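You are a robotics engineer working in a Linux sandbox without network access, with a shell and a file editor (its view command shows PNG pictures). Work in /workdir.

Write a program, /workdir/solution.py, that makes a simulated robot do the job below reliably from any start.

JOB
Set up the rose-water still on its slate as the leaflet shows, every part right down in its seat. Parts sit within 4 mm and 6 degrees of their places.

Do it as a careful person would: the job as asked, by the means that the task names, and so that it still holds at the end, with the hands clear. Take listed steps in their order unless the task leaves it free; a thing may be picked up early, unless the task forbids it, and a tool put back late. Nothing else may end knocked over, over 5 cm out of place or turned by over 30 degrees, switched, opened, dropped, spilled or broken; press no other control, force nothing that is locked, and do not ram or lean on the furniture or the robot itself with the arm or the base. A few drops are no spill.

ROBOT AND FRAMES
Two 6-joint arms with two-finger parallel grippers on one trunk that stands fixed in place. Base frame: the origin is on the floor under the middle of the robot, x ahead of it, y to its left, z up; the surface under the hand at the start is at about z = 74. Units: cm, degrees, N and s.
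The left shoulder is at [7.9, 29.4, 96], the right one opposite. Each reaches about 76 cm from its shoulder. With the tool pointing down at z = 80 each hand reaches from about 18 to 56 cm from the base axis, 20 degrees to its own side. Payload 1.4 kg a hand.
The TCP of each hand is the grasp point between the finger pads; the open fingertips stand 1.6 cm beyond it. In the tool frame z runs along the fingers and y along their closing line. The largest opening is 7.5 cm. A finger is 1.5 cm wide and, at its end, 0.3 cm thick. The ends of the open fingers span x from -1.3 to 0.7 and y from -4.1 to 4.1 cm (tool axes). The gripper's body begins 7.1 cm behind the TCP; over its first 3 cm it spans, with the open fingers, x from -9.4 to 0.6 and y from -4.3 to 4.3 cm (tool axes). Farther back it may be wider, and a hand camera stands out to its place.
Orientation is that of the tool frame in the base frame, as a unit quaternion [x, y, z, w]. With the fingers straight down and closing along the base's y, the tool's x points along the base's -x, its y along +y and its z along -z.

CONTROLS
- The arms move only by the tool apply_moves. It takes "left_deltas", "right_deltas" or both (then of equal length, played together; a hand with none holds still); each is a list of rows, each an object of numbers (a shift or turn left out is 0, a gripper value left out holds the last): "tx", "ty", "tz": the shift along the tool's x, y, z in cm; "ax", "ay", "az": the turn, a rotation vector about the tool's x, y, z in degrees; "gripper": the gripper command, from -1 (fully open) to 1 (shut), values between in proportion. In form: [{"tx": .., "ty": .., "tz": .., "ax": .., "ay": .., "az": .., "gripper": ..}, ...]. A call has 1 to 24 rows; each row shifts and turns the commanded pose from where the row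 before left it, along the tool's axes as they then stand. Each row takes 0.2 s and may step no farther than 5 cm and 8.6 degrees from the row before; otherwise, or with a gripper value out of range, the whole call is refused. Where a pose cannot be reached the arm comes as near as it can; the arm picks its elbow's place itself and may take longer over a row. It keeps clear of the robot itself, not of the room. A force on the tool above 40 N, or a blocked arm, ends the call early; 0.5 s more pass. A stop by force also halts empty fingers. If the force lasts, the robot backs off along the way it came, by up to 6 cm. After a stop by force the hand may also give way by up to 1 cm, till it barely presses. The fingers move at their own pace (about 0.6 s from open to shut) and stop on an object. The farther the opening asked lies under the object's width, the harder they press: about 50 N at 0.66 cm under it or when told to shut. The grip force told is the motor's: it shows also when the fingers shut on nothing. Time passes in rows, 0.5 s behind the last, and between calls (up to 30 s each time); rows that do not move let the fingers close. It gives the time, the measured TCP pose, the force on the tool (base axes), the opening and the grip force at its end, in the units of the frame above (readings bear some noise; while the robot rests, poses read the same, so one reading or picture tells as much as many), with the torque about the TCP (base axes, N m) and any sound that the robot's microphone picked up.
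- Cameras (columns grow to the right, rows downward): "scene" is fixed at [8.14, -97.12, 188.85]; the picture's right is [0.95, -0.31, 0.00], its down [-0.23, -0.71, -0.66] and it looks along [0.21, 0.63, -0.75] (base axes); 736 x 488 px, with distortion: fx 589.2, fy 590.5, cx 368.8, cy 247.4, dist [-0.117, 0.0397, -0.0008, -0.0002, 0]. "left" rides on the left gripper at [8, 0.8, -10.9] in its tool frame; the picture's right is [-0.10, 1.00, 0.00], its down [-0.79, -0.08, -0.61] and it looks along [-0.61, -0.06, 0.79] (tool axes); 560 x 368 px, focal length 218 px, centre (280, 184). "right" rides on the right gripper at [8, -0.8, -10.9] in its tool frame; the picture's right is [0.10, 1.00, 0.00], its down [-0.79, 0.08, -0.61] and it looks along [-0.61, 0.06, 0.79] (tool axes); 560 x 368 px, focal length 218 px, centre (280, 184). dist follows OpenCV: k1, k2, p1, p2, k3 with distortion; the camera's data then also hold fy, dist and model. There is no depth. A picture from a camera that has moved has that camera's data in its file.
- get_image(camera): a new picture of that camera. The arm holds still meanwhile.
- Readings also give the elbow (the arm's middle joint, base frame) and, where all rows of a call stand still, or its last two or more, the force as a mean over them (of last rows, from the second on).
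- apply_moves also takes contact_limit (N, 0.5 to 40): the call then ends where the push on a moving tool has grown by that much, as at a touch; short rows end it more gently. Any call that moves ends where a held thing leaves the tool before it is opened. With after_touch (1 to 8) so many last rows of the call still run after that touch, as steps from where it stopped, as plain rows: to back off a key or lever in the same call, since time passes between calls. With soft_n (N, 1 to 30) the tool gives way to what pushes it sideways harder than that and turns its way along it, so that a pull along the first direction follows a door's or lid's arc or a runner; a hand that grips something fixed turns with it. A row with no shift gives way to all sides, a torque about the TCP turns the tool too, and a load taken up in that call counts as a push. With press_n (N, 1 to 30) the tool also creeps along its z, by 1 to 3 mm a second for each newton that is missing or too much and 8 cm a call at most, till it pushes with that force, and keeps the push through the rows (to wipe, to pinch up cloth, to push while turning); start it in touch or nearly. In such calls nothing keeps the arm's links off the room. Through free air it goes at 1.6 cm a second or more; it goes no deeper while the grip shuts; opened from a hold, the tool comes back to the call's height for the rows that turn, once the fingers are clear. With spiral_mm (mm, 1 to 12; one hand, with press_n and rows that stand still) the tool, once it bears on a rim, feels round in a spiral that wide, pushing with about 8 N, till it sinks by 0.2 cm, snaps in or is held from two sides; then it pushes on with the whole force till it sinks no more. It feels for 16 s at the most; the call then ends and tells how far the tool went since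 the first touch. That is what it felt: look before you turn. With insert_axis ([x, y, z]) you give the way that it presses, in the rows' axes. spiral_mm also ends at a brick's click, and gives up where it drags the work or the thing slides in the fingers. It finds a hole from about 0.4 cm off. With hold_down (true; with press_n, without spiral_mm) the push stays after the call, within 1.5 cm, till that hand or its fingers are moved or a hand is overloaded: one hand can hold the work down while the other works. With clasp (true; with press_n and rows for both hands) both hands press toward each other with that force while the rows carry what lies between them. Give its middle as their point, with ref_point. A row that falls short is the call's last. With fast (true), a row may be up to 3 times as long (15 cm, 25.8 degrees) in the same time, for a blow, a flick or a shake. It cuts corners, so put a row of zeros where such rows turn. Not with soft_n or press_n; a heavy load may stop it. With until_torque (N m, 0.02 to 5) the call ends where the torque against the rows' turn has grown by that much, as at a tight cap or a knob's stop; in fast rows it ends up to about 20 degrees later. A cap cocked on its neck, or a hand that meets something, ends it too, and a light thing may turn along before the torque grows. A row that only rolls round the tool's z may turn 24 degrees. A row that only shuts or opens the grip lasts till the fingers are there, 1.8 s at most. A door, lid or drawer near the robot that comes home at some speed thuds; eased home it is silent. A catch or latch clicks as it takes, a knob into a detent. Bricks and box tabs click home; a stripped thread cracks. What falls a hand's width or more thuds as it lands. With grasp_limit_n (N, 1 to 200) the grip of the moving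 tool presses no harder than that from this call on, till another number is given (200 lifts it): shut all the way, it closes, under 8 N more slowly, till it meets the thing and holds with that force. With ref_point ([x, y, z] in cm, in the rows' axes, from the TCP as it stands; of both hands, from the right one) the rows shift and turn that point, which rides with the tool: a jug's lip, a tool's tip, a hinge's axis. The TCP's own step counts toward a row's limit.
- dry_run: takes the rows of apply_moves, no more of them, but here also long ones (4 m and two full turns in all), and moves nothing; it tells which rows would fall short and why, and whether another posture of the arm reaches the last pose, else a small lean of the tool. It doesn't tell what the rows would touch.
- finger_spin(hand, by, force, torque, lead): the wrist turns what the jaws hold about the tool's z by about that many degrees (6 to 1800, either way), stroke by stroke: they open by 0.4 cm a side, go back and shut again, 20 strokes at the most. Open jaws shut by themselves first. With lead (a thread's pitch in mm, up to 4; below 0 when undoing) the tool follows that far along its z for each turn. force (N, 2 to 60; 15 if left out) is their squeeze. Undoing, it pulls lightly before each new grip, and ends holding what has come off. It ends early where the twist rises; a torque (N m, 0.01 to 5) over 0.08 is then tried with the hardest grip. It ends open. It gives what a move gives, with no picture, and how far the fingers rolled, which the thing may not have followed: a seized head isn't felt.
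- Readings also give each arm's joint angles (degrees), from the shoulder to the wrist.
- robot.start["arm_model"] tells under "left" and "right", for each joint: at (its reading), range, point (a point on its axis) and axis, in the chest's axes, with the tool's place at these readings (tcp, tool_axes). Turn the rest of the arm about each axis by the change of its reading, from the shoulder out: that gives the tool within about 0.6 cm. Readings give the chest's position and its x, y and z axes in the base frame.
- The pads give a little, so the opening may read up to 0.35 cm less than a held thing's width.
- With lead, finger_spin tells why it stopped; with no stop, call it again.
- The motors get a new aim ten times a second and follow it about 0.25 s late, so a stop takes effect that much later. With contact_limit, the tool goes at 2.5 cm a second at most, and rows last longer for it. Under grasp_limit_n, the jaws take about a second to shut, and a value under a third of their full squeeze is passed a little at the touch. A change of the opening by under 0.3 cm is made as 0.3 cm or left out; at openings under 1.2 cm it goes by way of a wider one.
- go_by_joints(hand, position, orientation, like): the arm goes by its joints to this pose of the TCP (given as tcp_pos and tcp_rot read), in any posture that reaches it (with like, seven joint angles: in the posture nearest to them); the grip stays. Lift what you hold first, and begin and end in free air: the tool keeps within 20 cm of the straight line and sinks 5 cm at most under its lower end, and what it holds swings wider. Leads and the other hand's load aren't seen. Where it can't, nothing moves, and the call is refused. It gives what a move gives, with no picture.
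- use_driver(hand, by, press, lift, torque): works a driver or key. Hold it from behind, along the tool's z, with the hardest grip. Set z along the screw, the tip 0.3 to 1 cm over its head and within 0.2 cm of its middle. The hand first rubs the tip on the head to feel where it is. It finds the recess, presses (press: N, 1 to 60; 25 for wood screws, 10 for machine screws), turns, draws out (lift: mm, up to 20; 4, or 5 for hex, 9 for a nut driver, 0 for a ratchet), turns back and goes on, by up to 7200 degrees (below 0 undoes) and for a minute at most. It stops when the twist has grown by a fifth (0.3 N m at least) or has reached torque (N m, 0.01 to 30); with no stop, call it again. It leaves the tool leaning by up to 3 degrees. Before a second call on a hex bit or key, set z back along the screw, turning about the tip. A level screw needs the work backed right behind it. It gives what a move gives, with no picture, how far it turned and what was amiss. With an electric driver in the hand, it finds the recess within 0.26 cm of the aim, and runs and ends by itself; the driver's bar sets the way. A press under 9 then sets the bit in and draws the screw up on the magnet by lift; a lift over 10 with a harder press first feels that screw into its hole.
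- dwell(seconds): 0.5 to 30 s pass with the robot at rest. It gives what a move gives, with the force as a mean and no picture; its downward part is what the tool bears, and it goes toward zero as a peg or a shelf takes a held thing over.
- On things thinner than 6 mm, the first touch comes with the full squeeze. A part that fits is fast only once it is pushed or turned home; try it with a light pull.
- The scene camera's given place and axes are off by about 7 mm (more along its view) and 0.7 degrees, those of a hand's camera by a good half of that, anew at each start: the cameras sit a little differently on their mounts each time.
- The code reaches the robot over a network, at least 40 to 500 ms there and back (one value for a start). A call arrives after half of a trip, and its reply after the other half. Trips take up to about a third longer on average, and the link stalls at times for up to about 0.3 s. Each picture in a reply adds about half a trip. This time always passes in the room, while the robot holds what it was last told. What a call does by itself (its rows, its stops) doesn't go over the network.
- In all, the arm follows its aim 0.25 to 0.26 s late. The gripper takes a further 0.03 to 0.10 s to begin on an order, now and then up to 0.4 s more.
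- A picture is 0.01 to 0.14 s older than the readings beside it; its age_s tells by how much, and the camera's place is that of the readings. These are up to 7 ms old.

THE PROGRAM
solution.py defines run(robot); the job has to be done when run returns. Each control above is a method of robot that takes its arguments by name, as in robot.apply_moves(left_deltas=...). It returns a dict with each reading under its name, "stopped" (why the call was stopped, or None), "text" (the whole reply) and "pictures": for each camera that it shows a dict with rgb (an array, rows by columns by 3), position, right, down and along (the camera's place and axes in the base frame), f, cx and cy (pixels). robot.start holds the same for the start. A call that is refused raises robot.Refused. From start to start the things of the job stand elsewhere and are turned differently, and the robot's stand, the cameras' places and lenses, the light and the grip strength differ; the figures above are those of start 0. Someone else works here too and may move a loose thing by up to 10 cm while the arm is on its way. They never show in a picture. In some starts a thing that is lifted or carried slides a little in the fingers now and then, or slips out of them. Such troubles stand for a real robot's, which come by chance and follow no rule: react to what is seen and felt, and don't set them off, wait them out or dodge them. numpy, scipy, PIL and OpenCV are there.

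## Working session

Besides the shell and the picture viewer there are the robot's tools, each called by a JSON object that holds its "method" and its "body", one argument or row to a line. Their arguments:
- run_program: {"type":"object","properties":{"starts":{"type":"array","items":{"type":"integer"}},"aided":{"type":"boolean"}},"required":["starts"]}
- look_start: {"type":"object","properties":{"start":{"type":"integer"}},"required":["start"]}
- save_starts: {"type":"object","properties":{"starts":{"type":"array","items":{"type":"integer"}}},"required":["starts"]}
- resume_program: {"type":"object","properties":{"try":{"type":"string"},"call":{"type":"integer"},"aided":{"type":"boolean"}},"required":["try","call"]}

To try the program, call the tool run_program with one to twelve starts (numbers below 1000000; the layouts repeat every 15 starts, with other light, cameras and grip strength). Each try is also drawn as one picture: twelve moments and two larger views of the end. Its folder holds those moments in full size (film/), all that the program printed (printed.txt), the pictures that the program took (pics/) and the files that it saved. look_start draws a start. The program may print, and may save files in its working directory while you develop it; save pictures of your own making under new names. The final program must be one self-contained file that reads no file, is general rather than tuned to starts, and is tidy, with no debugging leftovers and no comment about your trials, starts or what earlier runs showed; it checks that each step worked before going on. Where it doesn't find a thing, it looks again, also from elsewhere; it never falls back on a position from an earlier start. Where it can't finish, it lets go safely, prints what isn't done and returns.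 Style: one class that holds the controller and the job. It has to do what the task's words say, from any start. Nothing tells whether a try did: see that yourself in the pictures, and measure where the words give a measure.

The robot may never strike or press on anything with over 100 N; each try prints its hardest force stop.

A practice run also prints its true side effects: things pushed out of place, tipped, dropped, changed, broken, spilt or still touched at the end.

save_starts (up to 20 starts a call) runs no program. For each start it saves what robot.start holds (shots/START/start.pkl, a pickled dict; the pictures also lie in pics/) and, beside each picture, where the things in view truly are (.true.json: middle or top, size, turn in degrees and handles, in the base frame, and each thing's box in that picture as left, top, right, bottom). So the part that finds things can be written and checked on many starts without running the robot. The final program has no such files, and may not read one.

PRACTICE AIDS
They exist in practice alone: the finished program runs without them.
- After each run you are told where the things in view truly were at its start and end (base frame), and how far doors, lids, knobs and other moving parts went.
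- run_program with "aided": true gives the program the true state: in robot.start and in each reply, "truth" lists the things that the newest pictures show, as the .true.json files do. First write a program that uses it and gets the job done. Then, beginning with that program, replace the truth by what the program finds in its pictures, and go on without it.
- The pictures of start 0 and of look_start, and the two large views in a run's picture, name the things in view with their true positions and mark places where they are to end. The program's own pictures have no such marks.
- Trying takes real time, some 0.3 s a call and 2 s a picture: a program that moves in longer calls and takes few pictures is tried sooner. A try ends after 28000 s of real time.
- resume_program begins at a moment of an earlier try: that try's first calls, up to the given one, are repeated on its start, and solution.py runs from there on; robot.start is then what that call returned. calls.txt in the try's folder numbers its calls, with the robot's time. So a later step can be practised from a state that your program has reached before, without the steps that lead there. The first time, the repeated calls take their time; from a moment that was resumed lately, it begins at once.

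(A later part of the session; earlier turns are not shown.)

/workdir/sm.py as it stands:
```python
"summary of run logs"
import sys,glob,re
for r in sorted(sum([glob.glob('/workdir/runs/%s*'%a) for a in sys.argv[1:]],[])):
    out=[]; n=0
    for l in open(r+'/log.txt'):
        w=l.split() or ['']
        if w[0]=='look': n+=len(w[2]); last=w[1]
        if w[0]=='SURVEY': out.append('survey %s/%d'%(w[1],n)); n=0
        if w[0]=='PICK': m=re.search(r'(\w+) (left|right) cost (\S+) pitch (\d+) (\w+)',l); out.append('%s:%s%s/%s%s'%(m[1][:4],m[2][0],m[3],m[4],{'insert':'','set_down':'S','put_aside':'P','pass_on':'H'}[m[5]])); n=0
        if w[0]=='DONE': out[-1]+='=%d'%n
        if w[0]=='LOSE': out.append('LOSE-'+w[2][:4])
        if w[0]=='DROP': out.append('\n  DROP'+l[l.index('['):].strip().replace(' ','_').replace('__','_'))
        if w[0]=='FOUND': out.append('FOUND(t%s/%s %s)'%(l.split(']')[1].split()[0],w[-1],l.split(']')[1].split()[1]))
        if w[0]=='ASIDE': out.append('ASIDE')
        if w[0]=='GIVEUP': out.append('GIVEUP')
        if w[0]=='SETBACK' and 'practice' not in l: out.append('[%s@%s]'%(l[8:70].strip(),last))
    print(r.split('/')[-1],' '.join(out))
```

{"method": "run_program", "body": {
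  "starts": [54,55,56,57,58,59,60,61],
  "aided": true
}}

```text
start 54: the program ran to its end; ended at 759 s after 468 calls; force stops 0; side effects: none; picture: runs/038_start54/film.png
truly, at the start (base frame, cm): spirit burner middle [46.1, 14.9, 75.6], turned -92.0 degrees; wick holder middle [68.1, -25.1, 77.9], turned -79.0 degrees; black stove ring middle [67.1, 22.4, 78.0], turned -86.0 degrees; copper boiler middle [49.2, 39.2, 78.4], turned -41.0 degrees; petal sieve middle [55.6, 16.5, 75.4], turned 7.0 degrees; petal column middle [73.8, 35.6, 76.9], turned -179.0 degrees; copper helmet middle [43.9, 23.6, 77.4], turned -92.0 degrees; receiving bottle middle [44.1, -18.9, 77.3], turned -12.0 degrees; steel drip cone middle [52.5, -30.7, 75.9], turned -9.0 degrees; black tripod middle [52.8, -46.2, 79.9], turned 32.0 degrees; cooler pot middle [38.0, -36.9, 77.8], turned 131.0 degrees; cooling coil middle [72.1, -55.8, 79.9], turned 94.0 degrees; vapour pipe middle [44.2, -1.1, 79.7], turned -68.0 degrees; dial thermometer middle [51.4, -23.7, 75.5], turned -59.0 degrees; stepped rest middle [44.2, -1.1, 77.4], turned -68.0 degrees; slate base middle [59.8, -5.0, 75.3], turned -90.0 degrees
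truly, at the end (base frame, cm): black stove ring middle [59.9, 2.5, 79.8], turned -86.0 degrees; copper boiler middle [59.9, 2.5, 87.2], turned -90.0 degrees; petal column middle [59.9, 2.5, 93.7], turned 152.0 degrees; copper helmet middle [59.9, 2.5, 99.2], turned -112.0 degrees; receiving bottle middle [59.8, -13.5, 79.1], turned -8.0 degrees; steel drip cone middle [60.1, -13.5, 82.5], turned 22.0 degrees; black tripod middle [59.9, -13.6, 81.7], turned 30.0 degrees; cooler pot middle [60.0, -13.6, 90.8], turned 165.0 degrees; cooling coil middle [60.0, -13.6, 91.7], turned 128.0 degrees; vapour pipe middle [60.0, -5.6, 101.5], turned -90.0 degrees; dial thermometer middle [59.9, 2.5, 106.6], turned -49.0 degrees
The still is set up.
CHECK all good looks 189

start 55: the program ran to its end; ended at 1581 s after 626 calls; force stops 0; side effects: none; picture: runs/038_start55/film.png
truly, at the start (base frame, cm): spirit burner middle [46.8, 19.2, 75.6], turned 5.0 degrees; wick holder middle [66.3, -25.1, 77.9], turned -92.0 degrees; black stove ring middle [59.2, 21.0, 78.0], turned -90.0 degrees; copper boiler middle [42.4, 34.9, 78.4], turned -78.0 degrees; petal sieve middle [69.0, 6.6, 75.4], turned -19.0 degrees; petal column middle [72.3, 30.3, 76.9], turned -21.0 degrees; copper helmet middle [35.4, 22.3, 77.4], turned -93.0 degrees; receiving bottle middle [32.3, -31.1, 77.3], turned 138.0 degrees; steel drip cone middle [54.0, -46.1, 75.9], turned -88.0 degrees; black tripod middle [40.2, -46.2, 79.9], turned 55.0 degrees; cooler pot middle [46.8, -28.4, 77.8], turned 149.0 degrees; cooling coil middle [69.9, -48.8, 79.9], turned -60.0 degrees; vapour pipe middle [34.7, -7.6, 79.7], turned -98.0 degrees; dial thermometer middle [69.0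, -6.2, 75.5], turned -31.0 degrees; stepped rest middle [34.7, -7.6, 77.4], turned -98.0 degrees; slate base middle [54.8, -5.0, 75.3], turned -90.0 degrees
truly, at the end (base frame, cm): black stove ring middle [54.9, 2.5, 79.8], turned -105.0 degrees; copper boiler middle [54.9, 2.4, 87.2], turned -91.0 degrees; petal sieve middle [49.1, 21.5, 75.3], turned -22.0 degrees; petal column middle [72.3, 30.3, 76.9], turned -21.0 degrees; copper helmet middle [35.4, 22.3, 77.4], turned -93.0 degrees; receiving bottle middle [54.8, -13.5, 79.1], turned 129.0 degrees; steel drip cone middle [54.9, -13.5, 82.5], turned -19.0 degrees; black tripod middle [54.8, -13.5, 81.7], turned 150.0 degrees; cooler pot middle [54.8, -13.4, 90.8], turned -170.0 degrees; cooling coil middle [69.9, -48.8, 79.9], turned -60.0 degrees; vapour pipe middle [34.7, -7.6, 79.7], turned -98.0 degrees; dial thermometer middle [38.8, -60.2, 75.0], turned -123.0 degrees; drilled rest middle [66.0, -34.8, 75.7], turned -92.0 degrees; stepped rest middle [34.7, -7.6, 77.4], turned -98.0 degrees
Setback: the copper boiler isn't where it was.
Setback: the left arm was stopped: stopped in row 11 (left hand): the held thing left the tool; the commanded pose is now the measured one.
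Setback: the fingers missed the petal sieve.
Giving up: the petal sieve could not be seated.
Not seated: petal sieve, cooling coil, petal column, copper helmet, vapour pipe, dial thermometer.
CHECK ['siev [ -5.7  19.  -18.2] tilt 129', 'coil [ 15.1 -35.3 -11.8] tilt 0', 'colu [ 17.5  27.8 -16.8] tilt 0', 'helm [-19.4  19.8 -21.8] tilt 0', 'pipe [-20.1  -2.1 -21.8] tilt 0', 'ther [-16.  -62.7 -32.5] tilt 52', 'pipe yaw -98.0'] looks 227

start 56: the program ran to its end; ended at 1130 s after 470 calls; force stops 0; side effects: none; picture: runs/038_start56/film.png
truly, at the start (base frame, cm): spirit burner middle [41.9, 22.5, 75.6], turned -13.0 degrees; wick holder middle [61.8, -12.0, 77.9], turned -90.0 degrees; black stove ring middle [62.5, 37.8, 78.0], turned 8.0 degrees; copper boiler middle [46.6, 42.5, 78.4], turned -79.0 degrees; petal sieve middle [47.8, 58.0, 75.4], turned 143.0 degrees; petal column middle [79.1, 40.3, 76.9], turned -148.0 degrees; copper helmet middle [33.3, 39.7, 77.4], turned -92.0 degrees; receiving bottle middle [39.2, -16.6, 77.3], turned -5.0 degrees; steel drip cone middle [61.7, -39.7, 75.9], turned -18.0 degrees; black tripod middle [37.9, -32.5, 79.9], turned 123.0 degrees; cooler pot middle [48.8, -14.9, 77.8], turned 140.0 degrees; cooling coil middle [69.7, -10.2, 79.9], turned -92.0 degrees; vapour pipe middle [34.9, 5.1, 79.7], turned -93.0 degrees; dial thermometer middle [69.2, -23.4, 75.5], turned 164.0 degrees; stepped rest middle [34.9, 5.1, 77.4], turned -93.0 degrees; slate base middle [54.8, 10.0, 75.3], turned -90.0 degrees
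truly, at the end (base frame, cm): black stove ring middle [54.8, 17.4, 79.8], turned -10.0 degrees; copper boiler middle [54.8, 17.4, 87.2], turned -91.0 degrees; petal sieve middle [54.8, 17.4, 91.2], turned 93.0 degrees; petal column middle [86.5, 46.2, 77.0], turned 117.0 degrees; copper helmet middle [33.3, 39.7, 77.4], turned -92.0 degrees; receiving bottle middle [54.8, 1.5, 79.1], turned 11.0 degrees; steel drip cone middle [54.9, 1.7, 82.5], turned 20.0 degrees; black tripod middle [54.8, 1.5, 81.7], turned 149.0 degrees; cooler pot middle [54.8, 1.5, 90.8], turned 144.0 degrees; cooling coil middle [54.8, 1.5, 91.7], turned -80.0 degrees; vapour pipe middle [34.9, 5.1, 79.7], turned -93.0 degrees; dial thermometer middle [69.2, -23.4, 75.5], turned 164.0 degrees; stepped rest middle [34.9, 5.1, 77.4], turned -93.0 degrees
Setback: the left arm was stopped: stopped in row 4 (left hand): the held thing left the tool; the commanded pose is now the measured one.
Setback: no grip suits the petal column as it seems to lie.
Setback: no grip suits the petal column as it seems to lie.
Giving up: the petal column could not be seated.
Not seated: petal column, copper helmet, vapour pipe, dial thermometer.
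CHECK ['colu [ 31.7  28.7 -17.1] tilt 91', 'helm [-21.5  22.2 -21.8] tilt 0', 'pipe [-19.9  -4.4 -21.8] tilt 0', 'ther [ 14.4 -40.9 -31. ] tilt 0'] looks 189

start 57: the program ran to its end; ended at 787 s after 467 calls; force stops 0; side effects: none; picture: runs/038_start57/film.png
truly, at the start (base frame, cm): spirit burner middle [42.5, 20.6, 75.6], turned -102.0 degrees; wick holder middle [61.6, -14.9, 77.9], turned -90.0 degrees; black stove ring middle [57.4, 30.6, 78.0], turned -112.0 degrees; copper boiler middle [40.7, 56.5, 78.4], turned 46.0 degrees; petal sieve middle [62.0, 52.4, 75.4], turned 145.0 degrees; petal column middle [77.8, 42.1, 76.9], turned -118.0 degrees; copper helmet middle [33.4, 24.3, 77.4], turned 6.0 degrees; receiving bottle middle [42.4, 4.7, 77.3], turned -76.0 degrees; steel drip cone middle [55.8, -21.1, 75.9], turned -139.0 degrees; black tripod middle [46.4, -33.0, 79.9], turned -72.0 degrees; cooler pot middle [44.9, -16.2, 77.8], turned 7.0 degrees; cooling coil middle [77.5, -25.1, 79.9], turned -172.0 degrees; vapour pipe middle [34.9, 1.5, 79.7], turned -83.0 degrees; dial thermometer middle [30.5, -22.0, 75.5], turned -160.0 degrees; drilled rest middle [61.6, -24.7, 75.7], turned -90.0 degrees
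truly, at the end (base frame, cm): black stove ring middle [54.8, 12.5, 79.8], turned -142.0 degrees; copper boiler middle [54.9, 12.5, 87.2], turned -91.0 degrees; petal column middle [54.8, 12.5, 93.7], turned -152.0 degrees; copper helmet middle [54.8, 12.5, 99.2], turned 14.0 degrees; receiving bottle middle [54.8, -3.5, 79.1], turned -125.0 degrees; steel drip cone middle [54.9, -3.4, 82.5], turned -119.0 degrees; black tripod middle [54.8, -3.5, 81.7], turned -90.0 degrees; cooler pot middle [54.7, -3.4, 90.8], turned 23.0 degrees; cooling coil middle [54.8, -3.4, 91.7], turned -151.0 degrees; vapour pipe middle [54.8, 4.6, 101.5], turned -90.0 degrees; dial thermometer middle [54.7, 12.6, 106.6], turned -120.0 degrees; drilled rest middle [61.5, -24.7, 75.7], turned -90.0 degrees
The still is set up.
CHECK all good looks 187

start 58: the program ran to its end; ended at 1070 s after 500 calls; force stops 0; side effects: none; picture: runs/038_start58/film.png
truly, at the start (base frame, cm): spirit burner middle [35.6, 22.3, 75.6], turned 54.0 degrees; wick holder middle [61.2, -17.0, 77.9], turned -88.0 degrees; black stove ring middle [59.8, 31.2, 78.0], turned -94.0 degrees; copper boiler middle [47.6, 51.9, 78.4], turned -36.0 degrees; petal sieve middle [48.5, 28.9, 75.4], turned 66.0 degrees; petal column middle [79.6, 32.8, 76.9], turned 148.0 degrees; copper helmet middle [37.0, 33.4, 77.4], turned -110.0 degrees; receiving bottle middle [41.1, -23.3, 77.3], turned 6.0 degrees; steel drip cone middle [36.8, -16.8, 75.9], turned -128.0 degrees; black tripod middle [49.0, -35.8, 79.9], turned -82.0 degrees; cooler pot middle [50.7, -21.9, 77.8], turned 14.0 degrees; cooling coil middle [77.6, -27.4, 79.9], turned -33.0 degrees; vapour pipe middle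 [35.7, 3.3, 79.7], turned -75.0 degrees; dial thermometer middle [38.5, -33.0, 75.5], turned 95.0 degrees; stepped rest middle [35.7, 3.3, 77.4], turned -75.0 degrees; slate base middle [54.8, 5.0, 75.3], turned -90.0 degrees
truly, at the end (base frame, cm): black stove ring middle [54.8, 12.5, 79.8], turned -21.0 degrees; copper boiler middle [54.8, 12.4, 87.2], turned -89.0 degrees; petal column middle [54.7, 12.4, 93.7], turned 124.0 degrees; copper helmet middle [54.7, 12.5, 99.2], turned -136.0 degrees; receiving bottle middle [54.7, -3.5, 79.1], turned 28.0 degrees; steel drip cone middle [54.7, -3.4, 82.5], turned -118.0 degrees; black tripod middle [54.8, -3.5, 81.7], turned -90.0 degrees; cooler pot middle [54.8, -3.4, 90.8], turned 23.0 degrees; cooling coil middle [54.8, -3.4, 91.7], turned -2.0 degrees; vapour pipe middle [54.7, 4.6, 101.5], turned -90.0 degrees; dial thermometer middle [54.7, 12.6, 106.6], turned 134.0 degrees; drilled rest middle [61.4, -26.9, 75.7], turned -87.0 degrees; stepped rest middle [35.6, 3.3, 77.4], turned -75.0 degrees
Setback: the left arm was stopped: stopped in row 5 (left hand): the held thing left the tool; the commanded pose is now the measured one.
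The still is set up.
CHECK all good looks 200

start 59: the program ran to its end; ended at 993 s after 510 calls; force stops 0; side effects: none; picture: runs/038_start59/film.png
truly, at the start (base frame, cm): spirit burner middle [49.3, 32.3, 75.6], turned -140.0 degrees; wick holder middle [61.8, -17.0, 77.9], turned -90.0 degrees; black stove ring middle [66.2, 28.7, 78.0], turned 0.0 degrees; copper boiler middle [39.4, 46.0, 78.4], turned -178.0 degrees; petal sieve middle [56.8, 50.7, 75.4], turned 26.0 degrees; petal column middle [76.1, 43.3, 76.9], turned -68.0 degrees; copper helmet middle [38.4, 27.7, 77.4], turned -57.0 degrees; receiving bottle middle [33.2, -19.4, 77.3], turned -165.0 degrees; steel drip cone middle [47.6, -23.6, 75.9], turned 110.0 degrees; black tripod middle [38.3, -35.0, 79.9], turned 163.0 degrees; cooler pot middle [51.4, -36.3, 77.8], turned -104.0 degrees; cooling coil middle [71.9, -41.7, 79.9], turned -135.0 degrees; vapour pipe middle [40.0, -3.5, 79.7], turned -82.0 degrees; dial thermometer middle [54.2, -24.4, 75.5], turned 38.0 degrees; stepped rest middle [40.0, -3.5, 77.4], turned -82.0 degrees; slate base middle [54.8, 5.0, 75.3], turned -90.0 degrees
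truly, at the end (base frame, cm): black stove ring middle [54.9, 12.5, 79.8], turned -13.0 degrees; copper boiler middle [54.8, 12.6, 87.2], turned 90.0 degrees; petal column middle [54.8, 12.6, 93.7], turned -100.0 degrees; copper helmet middle [54.9, 12.5, 99.2], turned -77.0 degrees; receiving bottle middle [54.8, -3.5, 79.1], turned -173.0 degrees; black tripod middle [54.8, -3.6, 81.7], turned 150.0 degrees; cooler pot middle [54.8, -3.6, 90.8], turned -89.0 degrees; cooling coil middle [54.8, -3.6, 91.7], turned -96.0 degrees; vapour pipe middle [54.9, 4.5, 101.5], turned -90.0 degrees; dial thermometer middle [55.1, 12.5, 106.6], turned 67.0 degrees; drilled rest middle [61.8, -26.7, 75.7], turned -90.0 degrees
Setback: the black tripod isn't where it was.
The still is set up.
CHECK all good looks 203

start 60: the program ran to its end; ended at 996 s after 547 calls; force stops 0; side effects: none; picture: runs/038_start60/film.png
truly, at the start (base frame, cm): spirit burner middle [34.0, 17.0, 75.6], turned -85.0 degrees; wick holder middle [66.5, -20.5, 77.9], turned -90.0 degrees; black stove ring middle [60.6, 25.6, 78.0], turned 0.0 degrees; copper boiler middle [46.6, 43.3, 78.4], turned -141.0 degrees; petal sieve middle [46.0, 23.6, 75.4], turned 92.0 degrees; petal column middle [63.4, 49.8, 76.9], turned 87.0 degrees; copper helmet middle [35.5, 27.7, 77.4], turned -86.0 degrees; receiving bottle middle [37.2, -37.7, 77.3], turned 175.0 degrees; steel drip cone middle [44.2, -33.0, 75.9], turned 127.0 degrees; black tripod middle [42.7, -49.6, 79.9], turned -137.0 degrees; cooler pot middle [33.3, -14.9, 77.8], turned -178.0 degrees; cooling coil middle [51.9, -24.0, 79.9], turned -92.0 degrees; vapour pipe middle [38.3, 2.2, 79.7], turned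 -65.0 degrees; dial thermometer middle [65.9, -4.0, 75.5], turned -69.0 degrees; stepped rest middle [38.3, 2.2, 77.4], turned -65.0 degrees; slate base middle [54.8, 0.0, 75.3], turned -90.0 degrees
truly, at the end (base frame, cm): black stove ring middle [54.8, 7.5, 79.8], turned -29.0 degrees; copper boiler middle [54.8, 7.6, 87.2], turned 89.0 degrees; petal column middle [54.9, 7.6, 93.7], turned 47.0 degrees; copper helmet middle [54.9, 7.6, 99.2], turned -117.0 degrees; receiving bottle middle [54.8, -8.4, 79.1], turned -146.0 degrees; steel drip cone middle [54.9, -8.4, 82.5], turned 148.0 degrees; black tripod middle [54.8, -8.5, 81.7], turned -90.0 degrees; cooler pot middle [54.7, -8.6, 90.8], turned -169.0 degrees; cooling coil middle [54.8, -8.6, 91.7], turned -70.0 degrees; vapour pipe middle [54.8, -0.5, 101.5], turned -90.0 degrees; dial thermometer middle [54.9, 7.4, 106.6], turned -77.0 degrees; stepped rest middle [38.1, 2.2, 77.4], turned -66.0 degrees
Setback: the black stove ring won't go into its seat.
The still is set up.
CHECK all good looks 217

start 61: the program ran to its end; ended at 965 s after 544 calls; force stops 0; side effects: none; picture: runs/038_start61/film.png
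truly, at the start (base frame, cm): spirit burner middle [36.0, 48.0, 75.6], turned 105.0 degrees; wick holder middle [61.8, -17.0, 77.9], turned -90.0 degrees; black stove ring middle [58.6, 28.6, 78.0], turned -87.0 degrees; copper boiler middle [49.2, 51.5, 78.4], turned 0.0 degrees; petal sieve middle [47.7, 36.0, 75.4], turned 107.0 degrees; petal column middle [64.2, 40.6, 76.9], turned 36.0 degrees; copper helmet middle [35.4, 29.4, 77.4], turned 101.0 degrees; receiving bottle middle [52.3, -36.1, 77.3], turned -1.0 degrees; steel drip cone middle [69.4, -25.2, 75.9], turned -57.0 degrees; black tripod middle [39.7, -38.6, 79.9], turned 114.0 degrees; cooler pot middle [36.3, -24.8, 77.8], turned 83.0 degrees; cooling coil middle [67.9, -36.2, 79.9], turned 8.0 degrees; vapour pipe middle [38.0, 6.9, 79.7], turned -72.0 degrees; dial thermometer middle [67.7, -16.7, 75.5], turned 88.0 degrees; stepped rest middle [38.0, 6.9, 77.4], turned -72.0 degrees; drilled rest middle [61.8, -26.8, 75.7], turned -90.0 degrees
truly, at the end (base frame, cm): black stove ring middle [54.8, 12.5, 79.8], turned -115.0 degrees; copper boiler middle [54.7, 12.5, 87.2], turned -90.0 degrees; petal column middle [54.7, 12.5, 93.7], turned 6.0 degrees; copper helmet middle [54.6, 12.4, 99.2], turned 101.0 degrees; receiving bottle middle [54.8, -3.4, 79.1], turned 102.0 degrees; black tripod middle [54.9, -3.5, 81.7], turned 150.0 degrees; cooler pot middle [55.0, -3.6, 90.8], turned 82.0 degrees; cooling coil middle [55.0, -3.6, 91.7], turned 41.0 degrees; vapour pipe middle [54.8, 4.4, 101.5], turned -89.0 degrees; dial thermometer middle [54.7, 12.5, 106.6], turned 118.0 degrees; stepped rest middle [37.8, 7.0, 77.4], turned -72.0 degrees; drilled rest middle [61.8, -26.7, 75.7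], turned -90.0 degrees
Setback: the petal sieve isn't where it was.
The still is set up.
CHECK all good looks 219
```

```bash
cd /workdir; python3 sm.py 038; grep -v '^  glide\|^  rub' runs/038_start55/log.txt | sed -n '/DONE cooler pot/,$p' | cut -c1-190 | head -120
```

```text
038_start54 survey 239/0 burn:l2.0/34=12 bott:r0.4/45=12 hold:r3.5/50=12 cone:r0.3/39=12 ring:l1.3/39=13 trip:r0.4/34=12 boil:l1.5/44=12 pot:r0.8/35=12 siev:l1.9/45=12 coil:r2.0/60=17 colu:l2.0/53=12 helm:l1.0/55=12 pipe:r0.5/48=13 ther:l5.5/59=12
038_start55 survey 248/0 ther:r4.0/50S burn:l1.3/39 [the copper boiler isn't where it was.@21] LOSE-boil FOUND(t1/0 0.61) burn:l1.3/39=12 bott:r0.5/35=12 hold:r3.2/56=13 cone:r1.1/29=12 ring:l0.8/34=13 trip:r0.3/30=12 boil:l1.4/43=12 pot:r0.6/30=13 siev:l3.3/55 [the left arm was stopped: stopped in row 11 (left hand): the h@128] LOSE-siev FOUND(t129/130 0.55) siev:l14.2/53P ASIDE siev:l6.6/31S siev:l5.5/30S siev:l13.8/44 [the fingers missed the petal sieve.@158] LOSE-siev FOUND(t130/129 0.62) siev:l5.2/20S siev:l4.9/29S siev:l5.0/29S siev:l5.0/29S siev:l4.9/29S siev:l5.1/29S siev:l4.9/29S siev:l5.0/29S siev:l5.0/29S siev:l4.9/29S GIVEUP
038_start56 survey 256/0 burn:l0.9/39=12 bott:r0.5/45=16 hold:l3.3/56=16 cone:r0.7/49=13 ring:l0.8/34=12 trip:r0.5/40=12 boil:l1.4/33=13 pot:r1.0/39=17 siev:l1.6/39=12 coil:r1.2/60=16 colu:l4.5/68 [the left arm was stopped: stopped in row 4 (left hand): the he@157] LOSE-colu FOUND(t90/91 0.47) [no grip suits the petal column as it seems to lie.@161] LOSE-colu FOUND(t91/91 0.46) [no grip suits the petal column as it seems to lie.@175] LOSE-colu FOUND(t91/91 0.47) GIVEUP
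038_start57 survey 248/0 burn:l1.1/34=12 bott:r0.7/44=12 hold:r3.3/50=12 cone:r1.2/29=12 ring:l0.5/30=12 trip:r0.4/35=12 boil:l1.7/33=12 pot:r0.8/34=12 siev:l2.1/45=12 coil:r2.3/67=16 colu:l3.4/63=12 helm:l0.8/39=13 pipe:l0.4/41=12 ther:l0.7/49=12
038_start58 survey 237/0 burn:l1.0/35=13 bott:r0.4/45=12 hold:r3.7/46=12 cone:r0.2/44=13 ring:l0.6/35 [the left arm was stopped: stopped in row 5 (left hand): the he@68] LOSE-stov FOUND(t1/0 0.58) ring:l0.6/31=13 trip:r0.4/35=12 boil:l1.4/35=12 pot:r0.8/34=12 siev:l1.4/40=12 coil:r2.2/67=16 colu:l3.6/63=13 helm:l0.7/40=13 pipe:l0.4/39=12 ther:l2.6/54=12
038_start59 survey 221/0 burn:l0.9/39=12 bott:r0.5/44 [the black tripod isn't where it was.@28] LOSE-trip FOUND(t0/0 0.62) bott:r0.5/44=12 hold:r3.4/55=12 cone:r0.4/39=12 ring:l1.0/40=12 trip:r0.5/34=12 boil:l1.5/33=12 pot:r0.8/34=12 siev:l1.7/45=12 coil:r1.4/61=16 colu:l2.8/64=12 helm:l0.7/40=12 pipe:l0.4/41=17 ther:r1.2/39S ther:r1.5/22=12
038_start60 survey 233/0 ther:r3.7/55S burn:l1.2/40=13 bott:r0.4/44=12 LOSE-stov FOUND(t0/0 0.60) hold:r3.6/55=12 cone:r0.1/44=12 ring:l0.9/39 [the black stove ring won't go into its seat.@95]=31 trip:r0.3/34=12 boil:l1.8/39=12 pot:r0.7/30=12 siev:l1.4/40=12 coil:r0.2/52=16 colu:l1.3/44=12 helm:l0.8/45=12 pipe:r0.5/48=12 ther:r1.4/17=13
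038_start61 FOUND(t0/0 0.67) survey 379/3 burn:l1.0/44=17 bott:r1.0/45=13 hold:r3.3/55=12 cone:r1.3/50=12 ring:l0.6/35=13 trip:r0.4/35=12 boil:l1.5/39=13 pot:r0.8/35=16 siev:l1.4/40 [the petal sieve isn't where it was.@126] LOSE-siev FOUND(t0/0 0.69) siev:l1.4/35=12 coil:r0.7/53=17 colu:l1.2/44=17 helm:l0.8/40=13 pipe:l0.4/41=13 ther:r3.2/49S ther:r1.6/23=12
DONE cooler pot off [-0.01  0.08  0.02] tilt 0.7
PICK petal sieve left cost 3.3 pitch 55 insert t=699
 look 125 l 0.77/79  true c[69.0, 6.6, 75.4] foot 74.0 tilt 0
 look 126 l 0.77/78  true c[69.0, 6.6, 75.4] foot 74.0 tilt 0
 look 127 l 0.75/75  true c[69.0, 6.6, 75.4] foot 74.0 tilt 0
 look 128 l 0.74/68  true c[69.0, 6.7, 78.7] foot 77.3 tilt 1
 width 1.16 gap 1.2
INSERT petal sieve
SETBACK the left arm was stopped: stopped in row 11 (left hand): the held thing left the tool; the commanded pose is now the measured one.
RECOVER width 0.0
LOSE petal sieve [57.68  3.07 96.37] [69.0, 6.7, 78.7]
 look 129 l  
 look 130 l  
 look 131 l  
 look 132 r  
SEARCH ['siev'] siev[71.1  5.4 75.2] t129 0.61/0.49 siev[73.1  2.1 75.3] t129 0.31/0.19 siev[73.4  6.4 75.4] t129 0.30/0.21 siev[58.   3.  92.9] t17 0.28/0.19
 look 133 l  
 look 134 l  
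SEARCH ['siev'] siev[71.1  5.2 75.1] t129 0.69/0.55 siev[73.4  6.4 75.2] t129 0.37/0.23 siev[55.3  9.8 88.4] t40 0.32/0.22 siev[54.1  2.2 91.5] t15 0.31/0.22
FOUND petal sieve [71.12  5.16 75.07] 129 0.55 true [71.9, 5.1, 75.3] 130
PICK petal sieve left cost 14.2 pitch 53 put_aside t=799
 look 135 l 0.71/55  true c[71.9, 5.1, 75.3] foot 72.0 tilt 130
 look 136 l 0.67/65  true c[71.9, 5.1, 75.3] foot 72.0 tilt 130
 look 137 l  true c[71.9, 5.1, 75.3] foot 72.0 tilt 130
 look 138 l 0.82/15  true c[71.9, 5.1, 75.3] foot 72.0 tilt 130
 look 139 l 0.67/71  true c[71.7, 5.5, 79.0] foot 75.5 tilt 130
 width 4.03 gap 4.754354953765869
ASIDE petal sieve 0
SET_DOWN petal sieve [60.91 20.   76.17] [ 0.77  0.   -0.63]
 look 140 l 0.63/72  true c[63.1, 19.8, 79.2] foot 75.6 tilt 129
 look 141 l 0.72/64  true c[63.2, 20.0, 75.3] foot 71.7 tilt 129
PICK petal sieve left cost 6.6 pitch 31 set_down t=868
 look 142 l 0.83/50  true c[63.2, 20.0, 75.3] foot 71.7 tilt 129
 look 143 l 0.83/50  true c[63.2, 20.0, 75.3] foot 71.7 tilt 129
 look 144 l 0.83/50  true c[63.2, 20.0, 75.3] foot 71.7 tilt 129
 look 145 l 0.82/44  true c[63.2, 19.9, 79.0] foot 75.3 tilt 130 ring:0.21/28
 width 5.09 gap 5.2
SET_DOWN petal sieve [46.21 30.93 76.17] [-0.15  0.76 -0.63]
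 look 146 l 0.80/44  true c[47.4, 31.4, 79.4] foot 75.7 tilt 127
 look 147 l 0.82/50  true c[47.3, 31.5, 75.3] foot 71.7 tilt 129
PICK petal sieve left cost 5.5 pitch 30 set_down t=911
 look 148 l 0.60/68  true c[47.3, 31.5, 75.3] foot 71.7 tilt 129
 look 149 l 0.56/80  true c[47.3, 31.5, 75.3] foot 71.7 tilt 129
 look 150 l 0.59/87  true c[47.3, 31.5, 75.3] foot 71.7 tilt 129
 look 151 l 0.60/88  true c[47.3, 31.5, 75.3] foot 71.7 tilt 129
 look 152 l 0.71/84  true c[47.4, 31.5, 79.3] foot 75.7 tilt 129
 width 5.12 gap 5.2
SET_DOWN petal sieve [46.49 22.97 76.17] [-0.35 -0.69 -0.63]
 look 153 l 0.71/84  true c[47.3, 21.8, 79.0] foot 75.3 tilt 130
 look 154 l 0.56/71  true c[47.3, 21.6, 75.3] foot 71.6 tilt 129
PICK petal sieve left cost 13.8 pitch 44 insert t=973
 look 155 l 0.72/60  true c[47.3, 21.6, 75.3] foot 71.6 tilt 129
 look 156 l 0.68/72  true c[47.3, 21.6, 75.3] foot 71.6 tilt 129
 look 157 l 0.67/71  true c[47.3, 21.6, 75.3] foot 71.6 tilt 129
 look 158 l 0.66/71  true c[47.3, 21.6, 75.3] foot 71.6 tilt 129
  WITHDRAW width 0.0 gap 1.2
SETBACK the fingers missed the petal sieve.
LOSE petal sieve [46.56 22.81 76.19] [47.3, 21.6, 75.3]
 look 159 l  
 look 160 l  
 look 161 l  
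 look 162 l  
SEARCH ['siev'] siev[46.  21.8 75.3] t130 0.75/0.62 siev[53.7  3.1 91. ] t12 0.35/0.26 siev[29.6 23.7 77.2] t108 0.25/0.22 siev[29.4 23.3 75.2] t129 0.25/0.21
FOUND petal sieve [45.99 21.83 75.28] 130 0.62 true [47.3, 21.6, 75.3] 129
PICK petal sieve left cost 5.2 pitch 20 set_down t=1059
 look 163 l 0.67/66  true c[47.3, 21.6, 75.3] foot 71.6 tilt 129
 look 164 l 0.67/76  true c[47.3, 21.6, 75.3] foot 71.6 tilt 129 base:0.06/25
 look 165 l 0.68/84  true c[47.3, 21.6, 75.3] foot 71.6 tilt 129
 look 166 l 0.73/82  true c[47.1, 21.6, 80.0] foot 76.3 tilt 129
 width 5.09 gap 5.2
SET_DOWN petal sieve [38.61 35.1  76.17] [-0.43  0.64 -0.63]
 look 167 l 0.74/83  true c[39.8, 36.1, 79.6] foot 75.8 tilt 130
 look 168 l 0.68/65  true c[38.9, 35.7, 75.3] foot 71.6 tilt 129
PICK petal sieve left cost 4.9 pitch 29 set_down t=1126
 look 169 l 0.68/69  true c[38.9, 35.7, 75.3] foot 71.6 tilt 129
 look 170 l 0.61/83  true c[38.9, 35.7, 75.3] foot 71.6 tilt 129
 look 171 l 0.62/95  true c[38.9, 35.7, 75.3] foot 71.6 tilt 129
 look 172 l 0.61/94  true c[38.9, 35.7, 75.3] foot 71.6 tilt 129
 look 173 l 0.73/88  true c[38.4, 35.5, 79.4] foot 75.6 tilt 129
 width 5.09 gap 5.2
SET_DOWN petal sieve [38.98 12.48 76.17] [-0.7  -0.34 -0.63]
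 look 174 l 0.74/87  true c[39.2, 11.4, 79.2] foot 75.4 tilt 130
 look 175 l 0.59/70  true c[39.1, 11.5, 75.3] foot 71.6 tilt 129
PICK petal sieve left cost 5.0 pitch 29 set_down t=1178
 look 176 l 0.56/71  true c[39.1, 11.5, 75.3] foot 71.6 tilt 129
 look 177 l 0.66/82  true c[39.1, 11.5, 75.3] foot 71.6 tilt 129
 look 178 l 0.64/95  true c[39.1, 11.5, 75.3] foot 71.6 tilt 129
 look 179 l 0.69/91  true c[39.0, 11.4, 79.3] foot 75.5 tilt 129
 width 5.09 gap 5.2
SET_DOWN petal sieve [38.21 34.93 76.17] [-0.15  0.76 -0.63]
 look 180 l 0.75/91  true c[39.5, 36.2, 79.4] foot 75.6 tilt 130
 look 181 l 0.65/71  true c[39.1, 36.0, 75.3] foot 71.6 tilt 129
PICK petal sieve left cost 5.0 pitch 29 set_down t=1233
 look 182 l 0.67/69  true c[39.1, 36.0, 75.3] foot 71.6 tilt 129
 look 183 l 0.66/81  true c[39.1, 36.0, 75.3] foot 71.6 tilt 129
 look 184 l 0.60/95  true c[39.1, 36.0, 75.3] foot 71.6 tilt 129
 look 185 l 0.75/89  true c[39.0, 35.9, 79.2] foot 75.5 tilt 129
 width 5.08 gap 5.2
SET_DOWN petal sieve [40.87 35.35 76.17] [-0.62  0.47 -0.63]
 look 186 l 0.75/89  true c[41.5, 35.9, 79.4] foot 75.7 tilt 130
 look 187 l 0.64/70  true c[41.3, 35.8, 75.3] foot 71.6 tilt 129
PICK petal sieve left cost 4.9 pitch 29 set_down t=1274
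 look 188 l 0.63/69  true c[41.3, 35.8, 75.3] foot 71.6 tilt 129
 look 189 l 0.61/81  true c[41.3, 35.8, 75.3] foot 71.6 tilt 129
 look 190 l 0.59/95  true c[41.3, 35.8, 75.3] foot 71.6 tilt 129
 look 191 l 0.71/90  true c[41.4, 36.0, 79.1] foot 75.4 tilt 129
 width 5.1 gap 5.2
SET_DOWN petal sieve [48.88 22.64 76.17] [-0.63 -0.46 -0.63]
 look 192 l 0.70/90  true c[49.4, 21.5, 79.4] foot 75.7 tilt 130
 look 193 l 0.67/73  true c[49.2, 21.7, 75.3] foot 71.6 tilt 129
PICK petal sieve left cost 5.1 pitch 29 set_down t=1323
 look 194 l 0.68/73  true c[49.2, 21.7, 75.3] foot 71.6 tilt 129
 look 195 l 0.65/82  true c[49.2, 21.7, 75.3] foot 71.6 tilt 129
 look 196 l 0.64/96  true c[49.2, 21.7, 75.3] foot 71.6 tilt 129
 look 197 l 0.65/95  true c[49.2, 21.7, 75.3] foot 71.6 tilt 129
 look 198 l 0.69/89  true c[49.1, 21.7, 79.3] foot 75.5 tilt 129
 width 5.08 gap 5.2
SET_DOWN petal sieve [38.61 35.1  76.17] [-0.43  0.64 -0.63]
 look 199 l 0.74/89  true c[39.5, 36.0, 79.4] foot 75.6 tilt 130
 look 200 l 0.70/69  true c[39.0, 36.0, 75.3] foot 71.6 tilt 129
```

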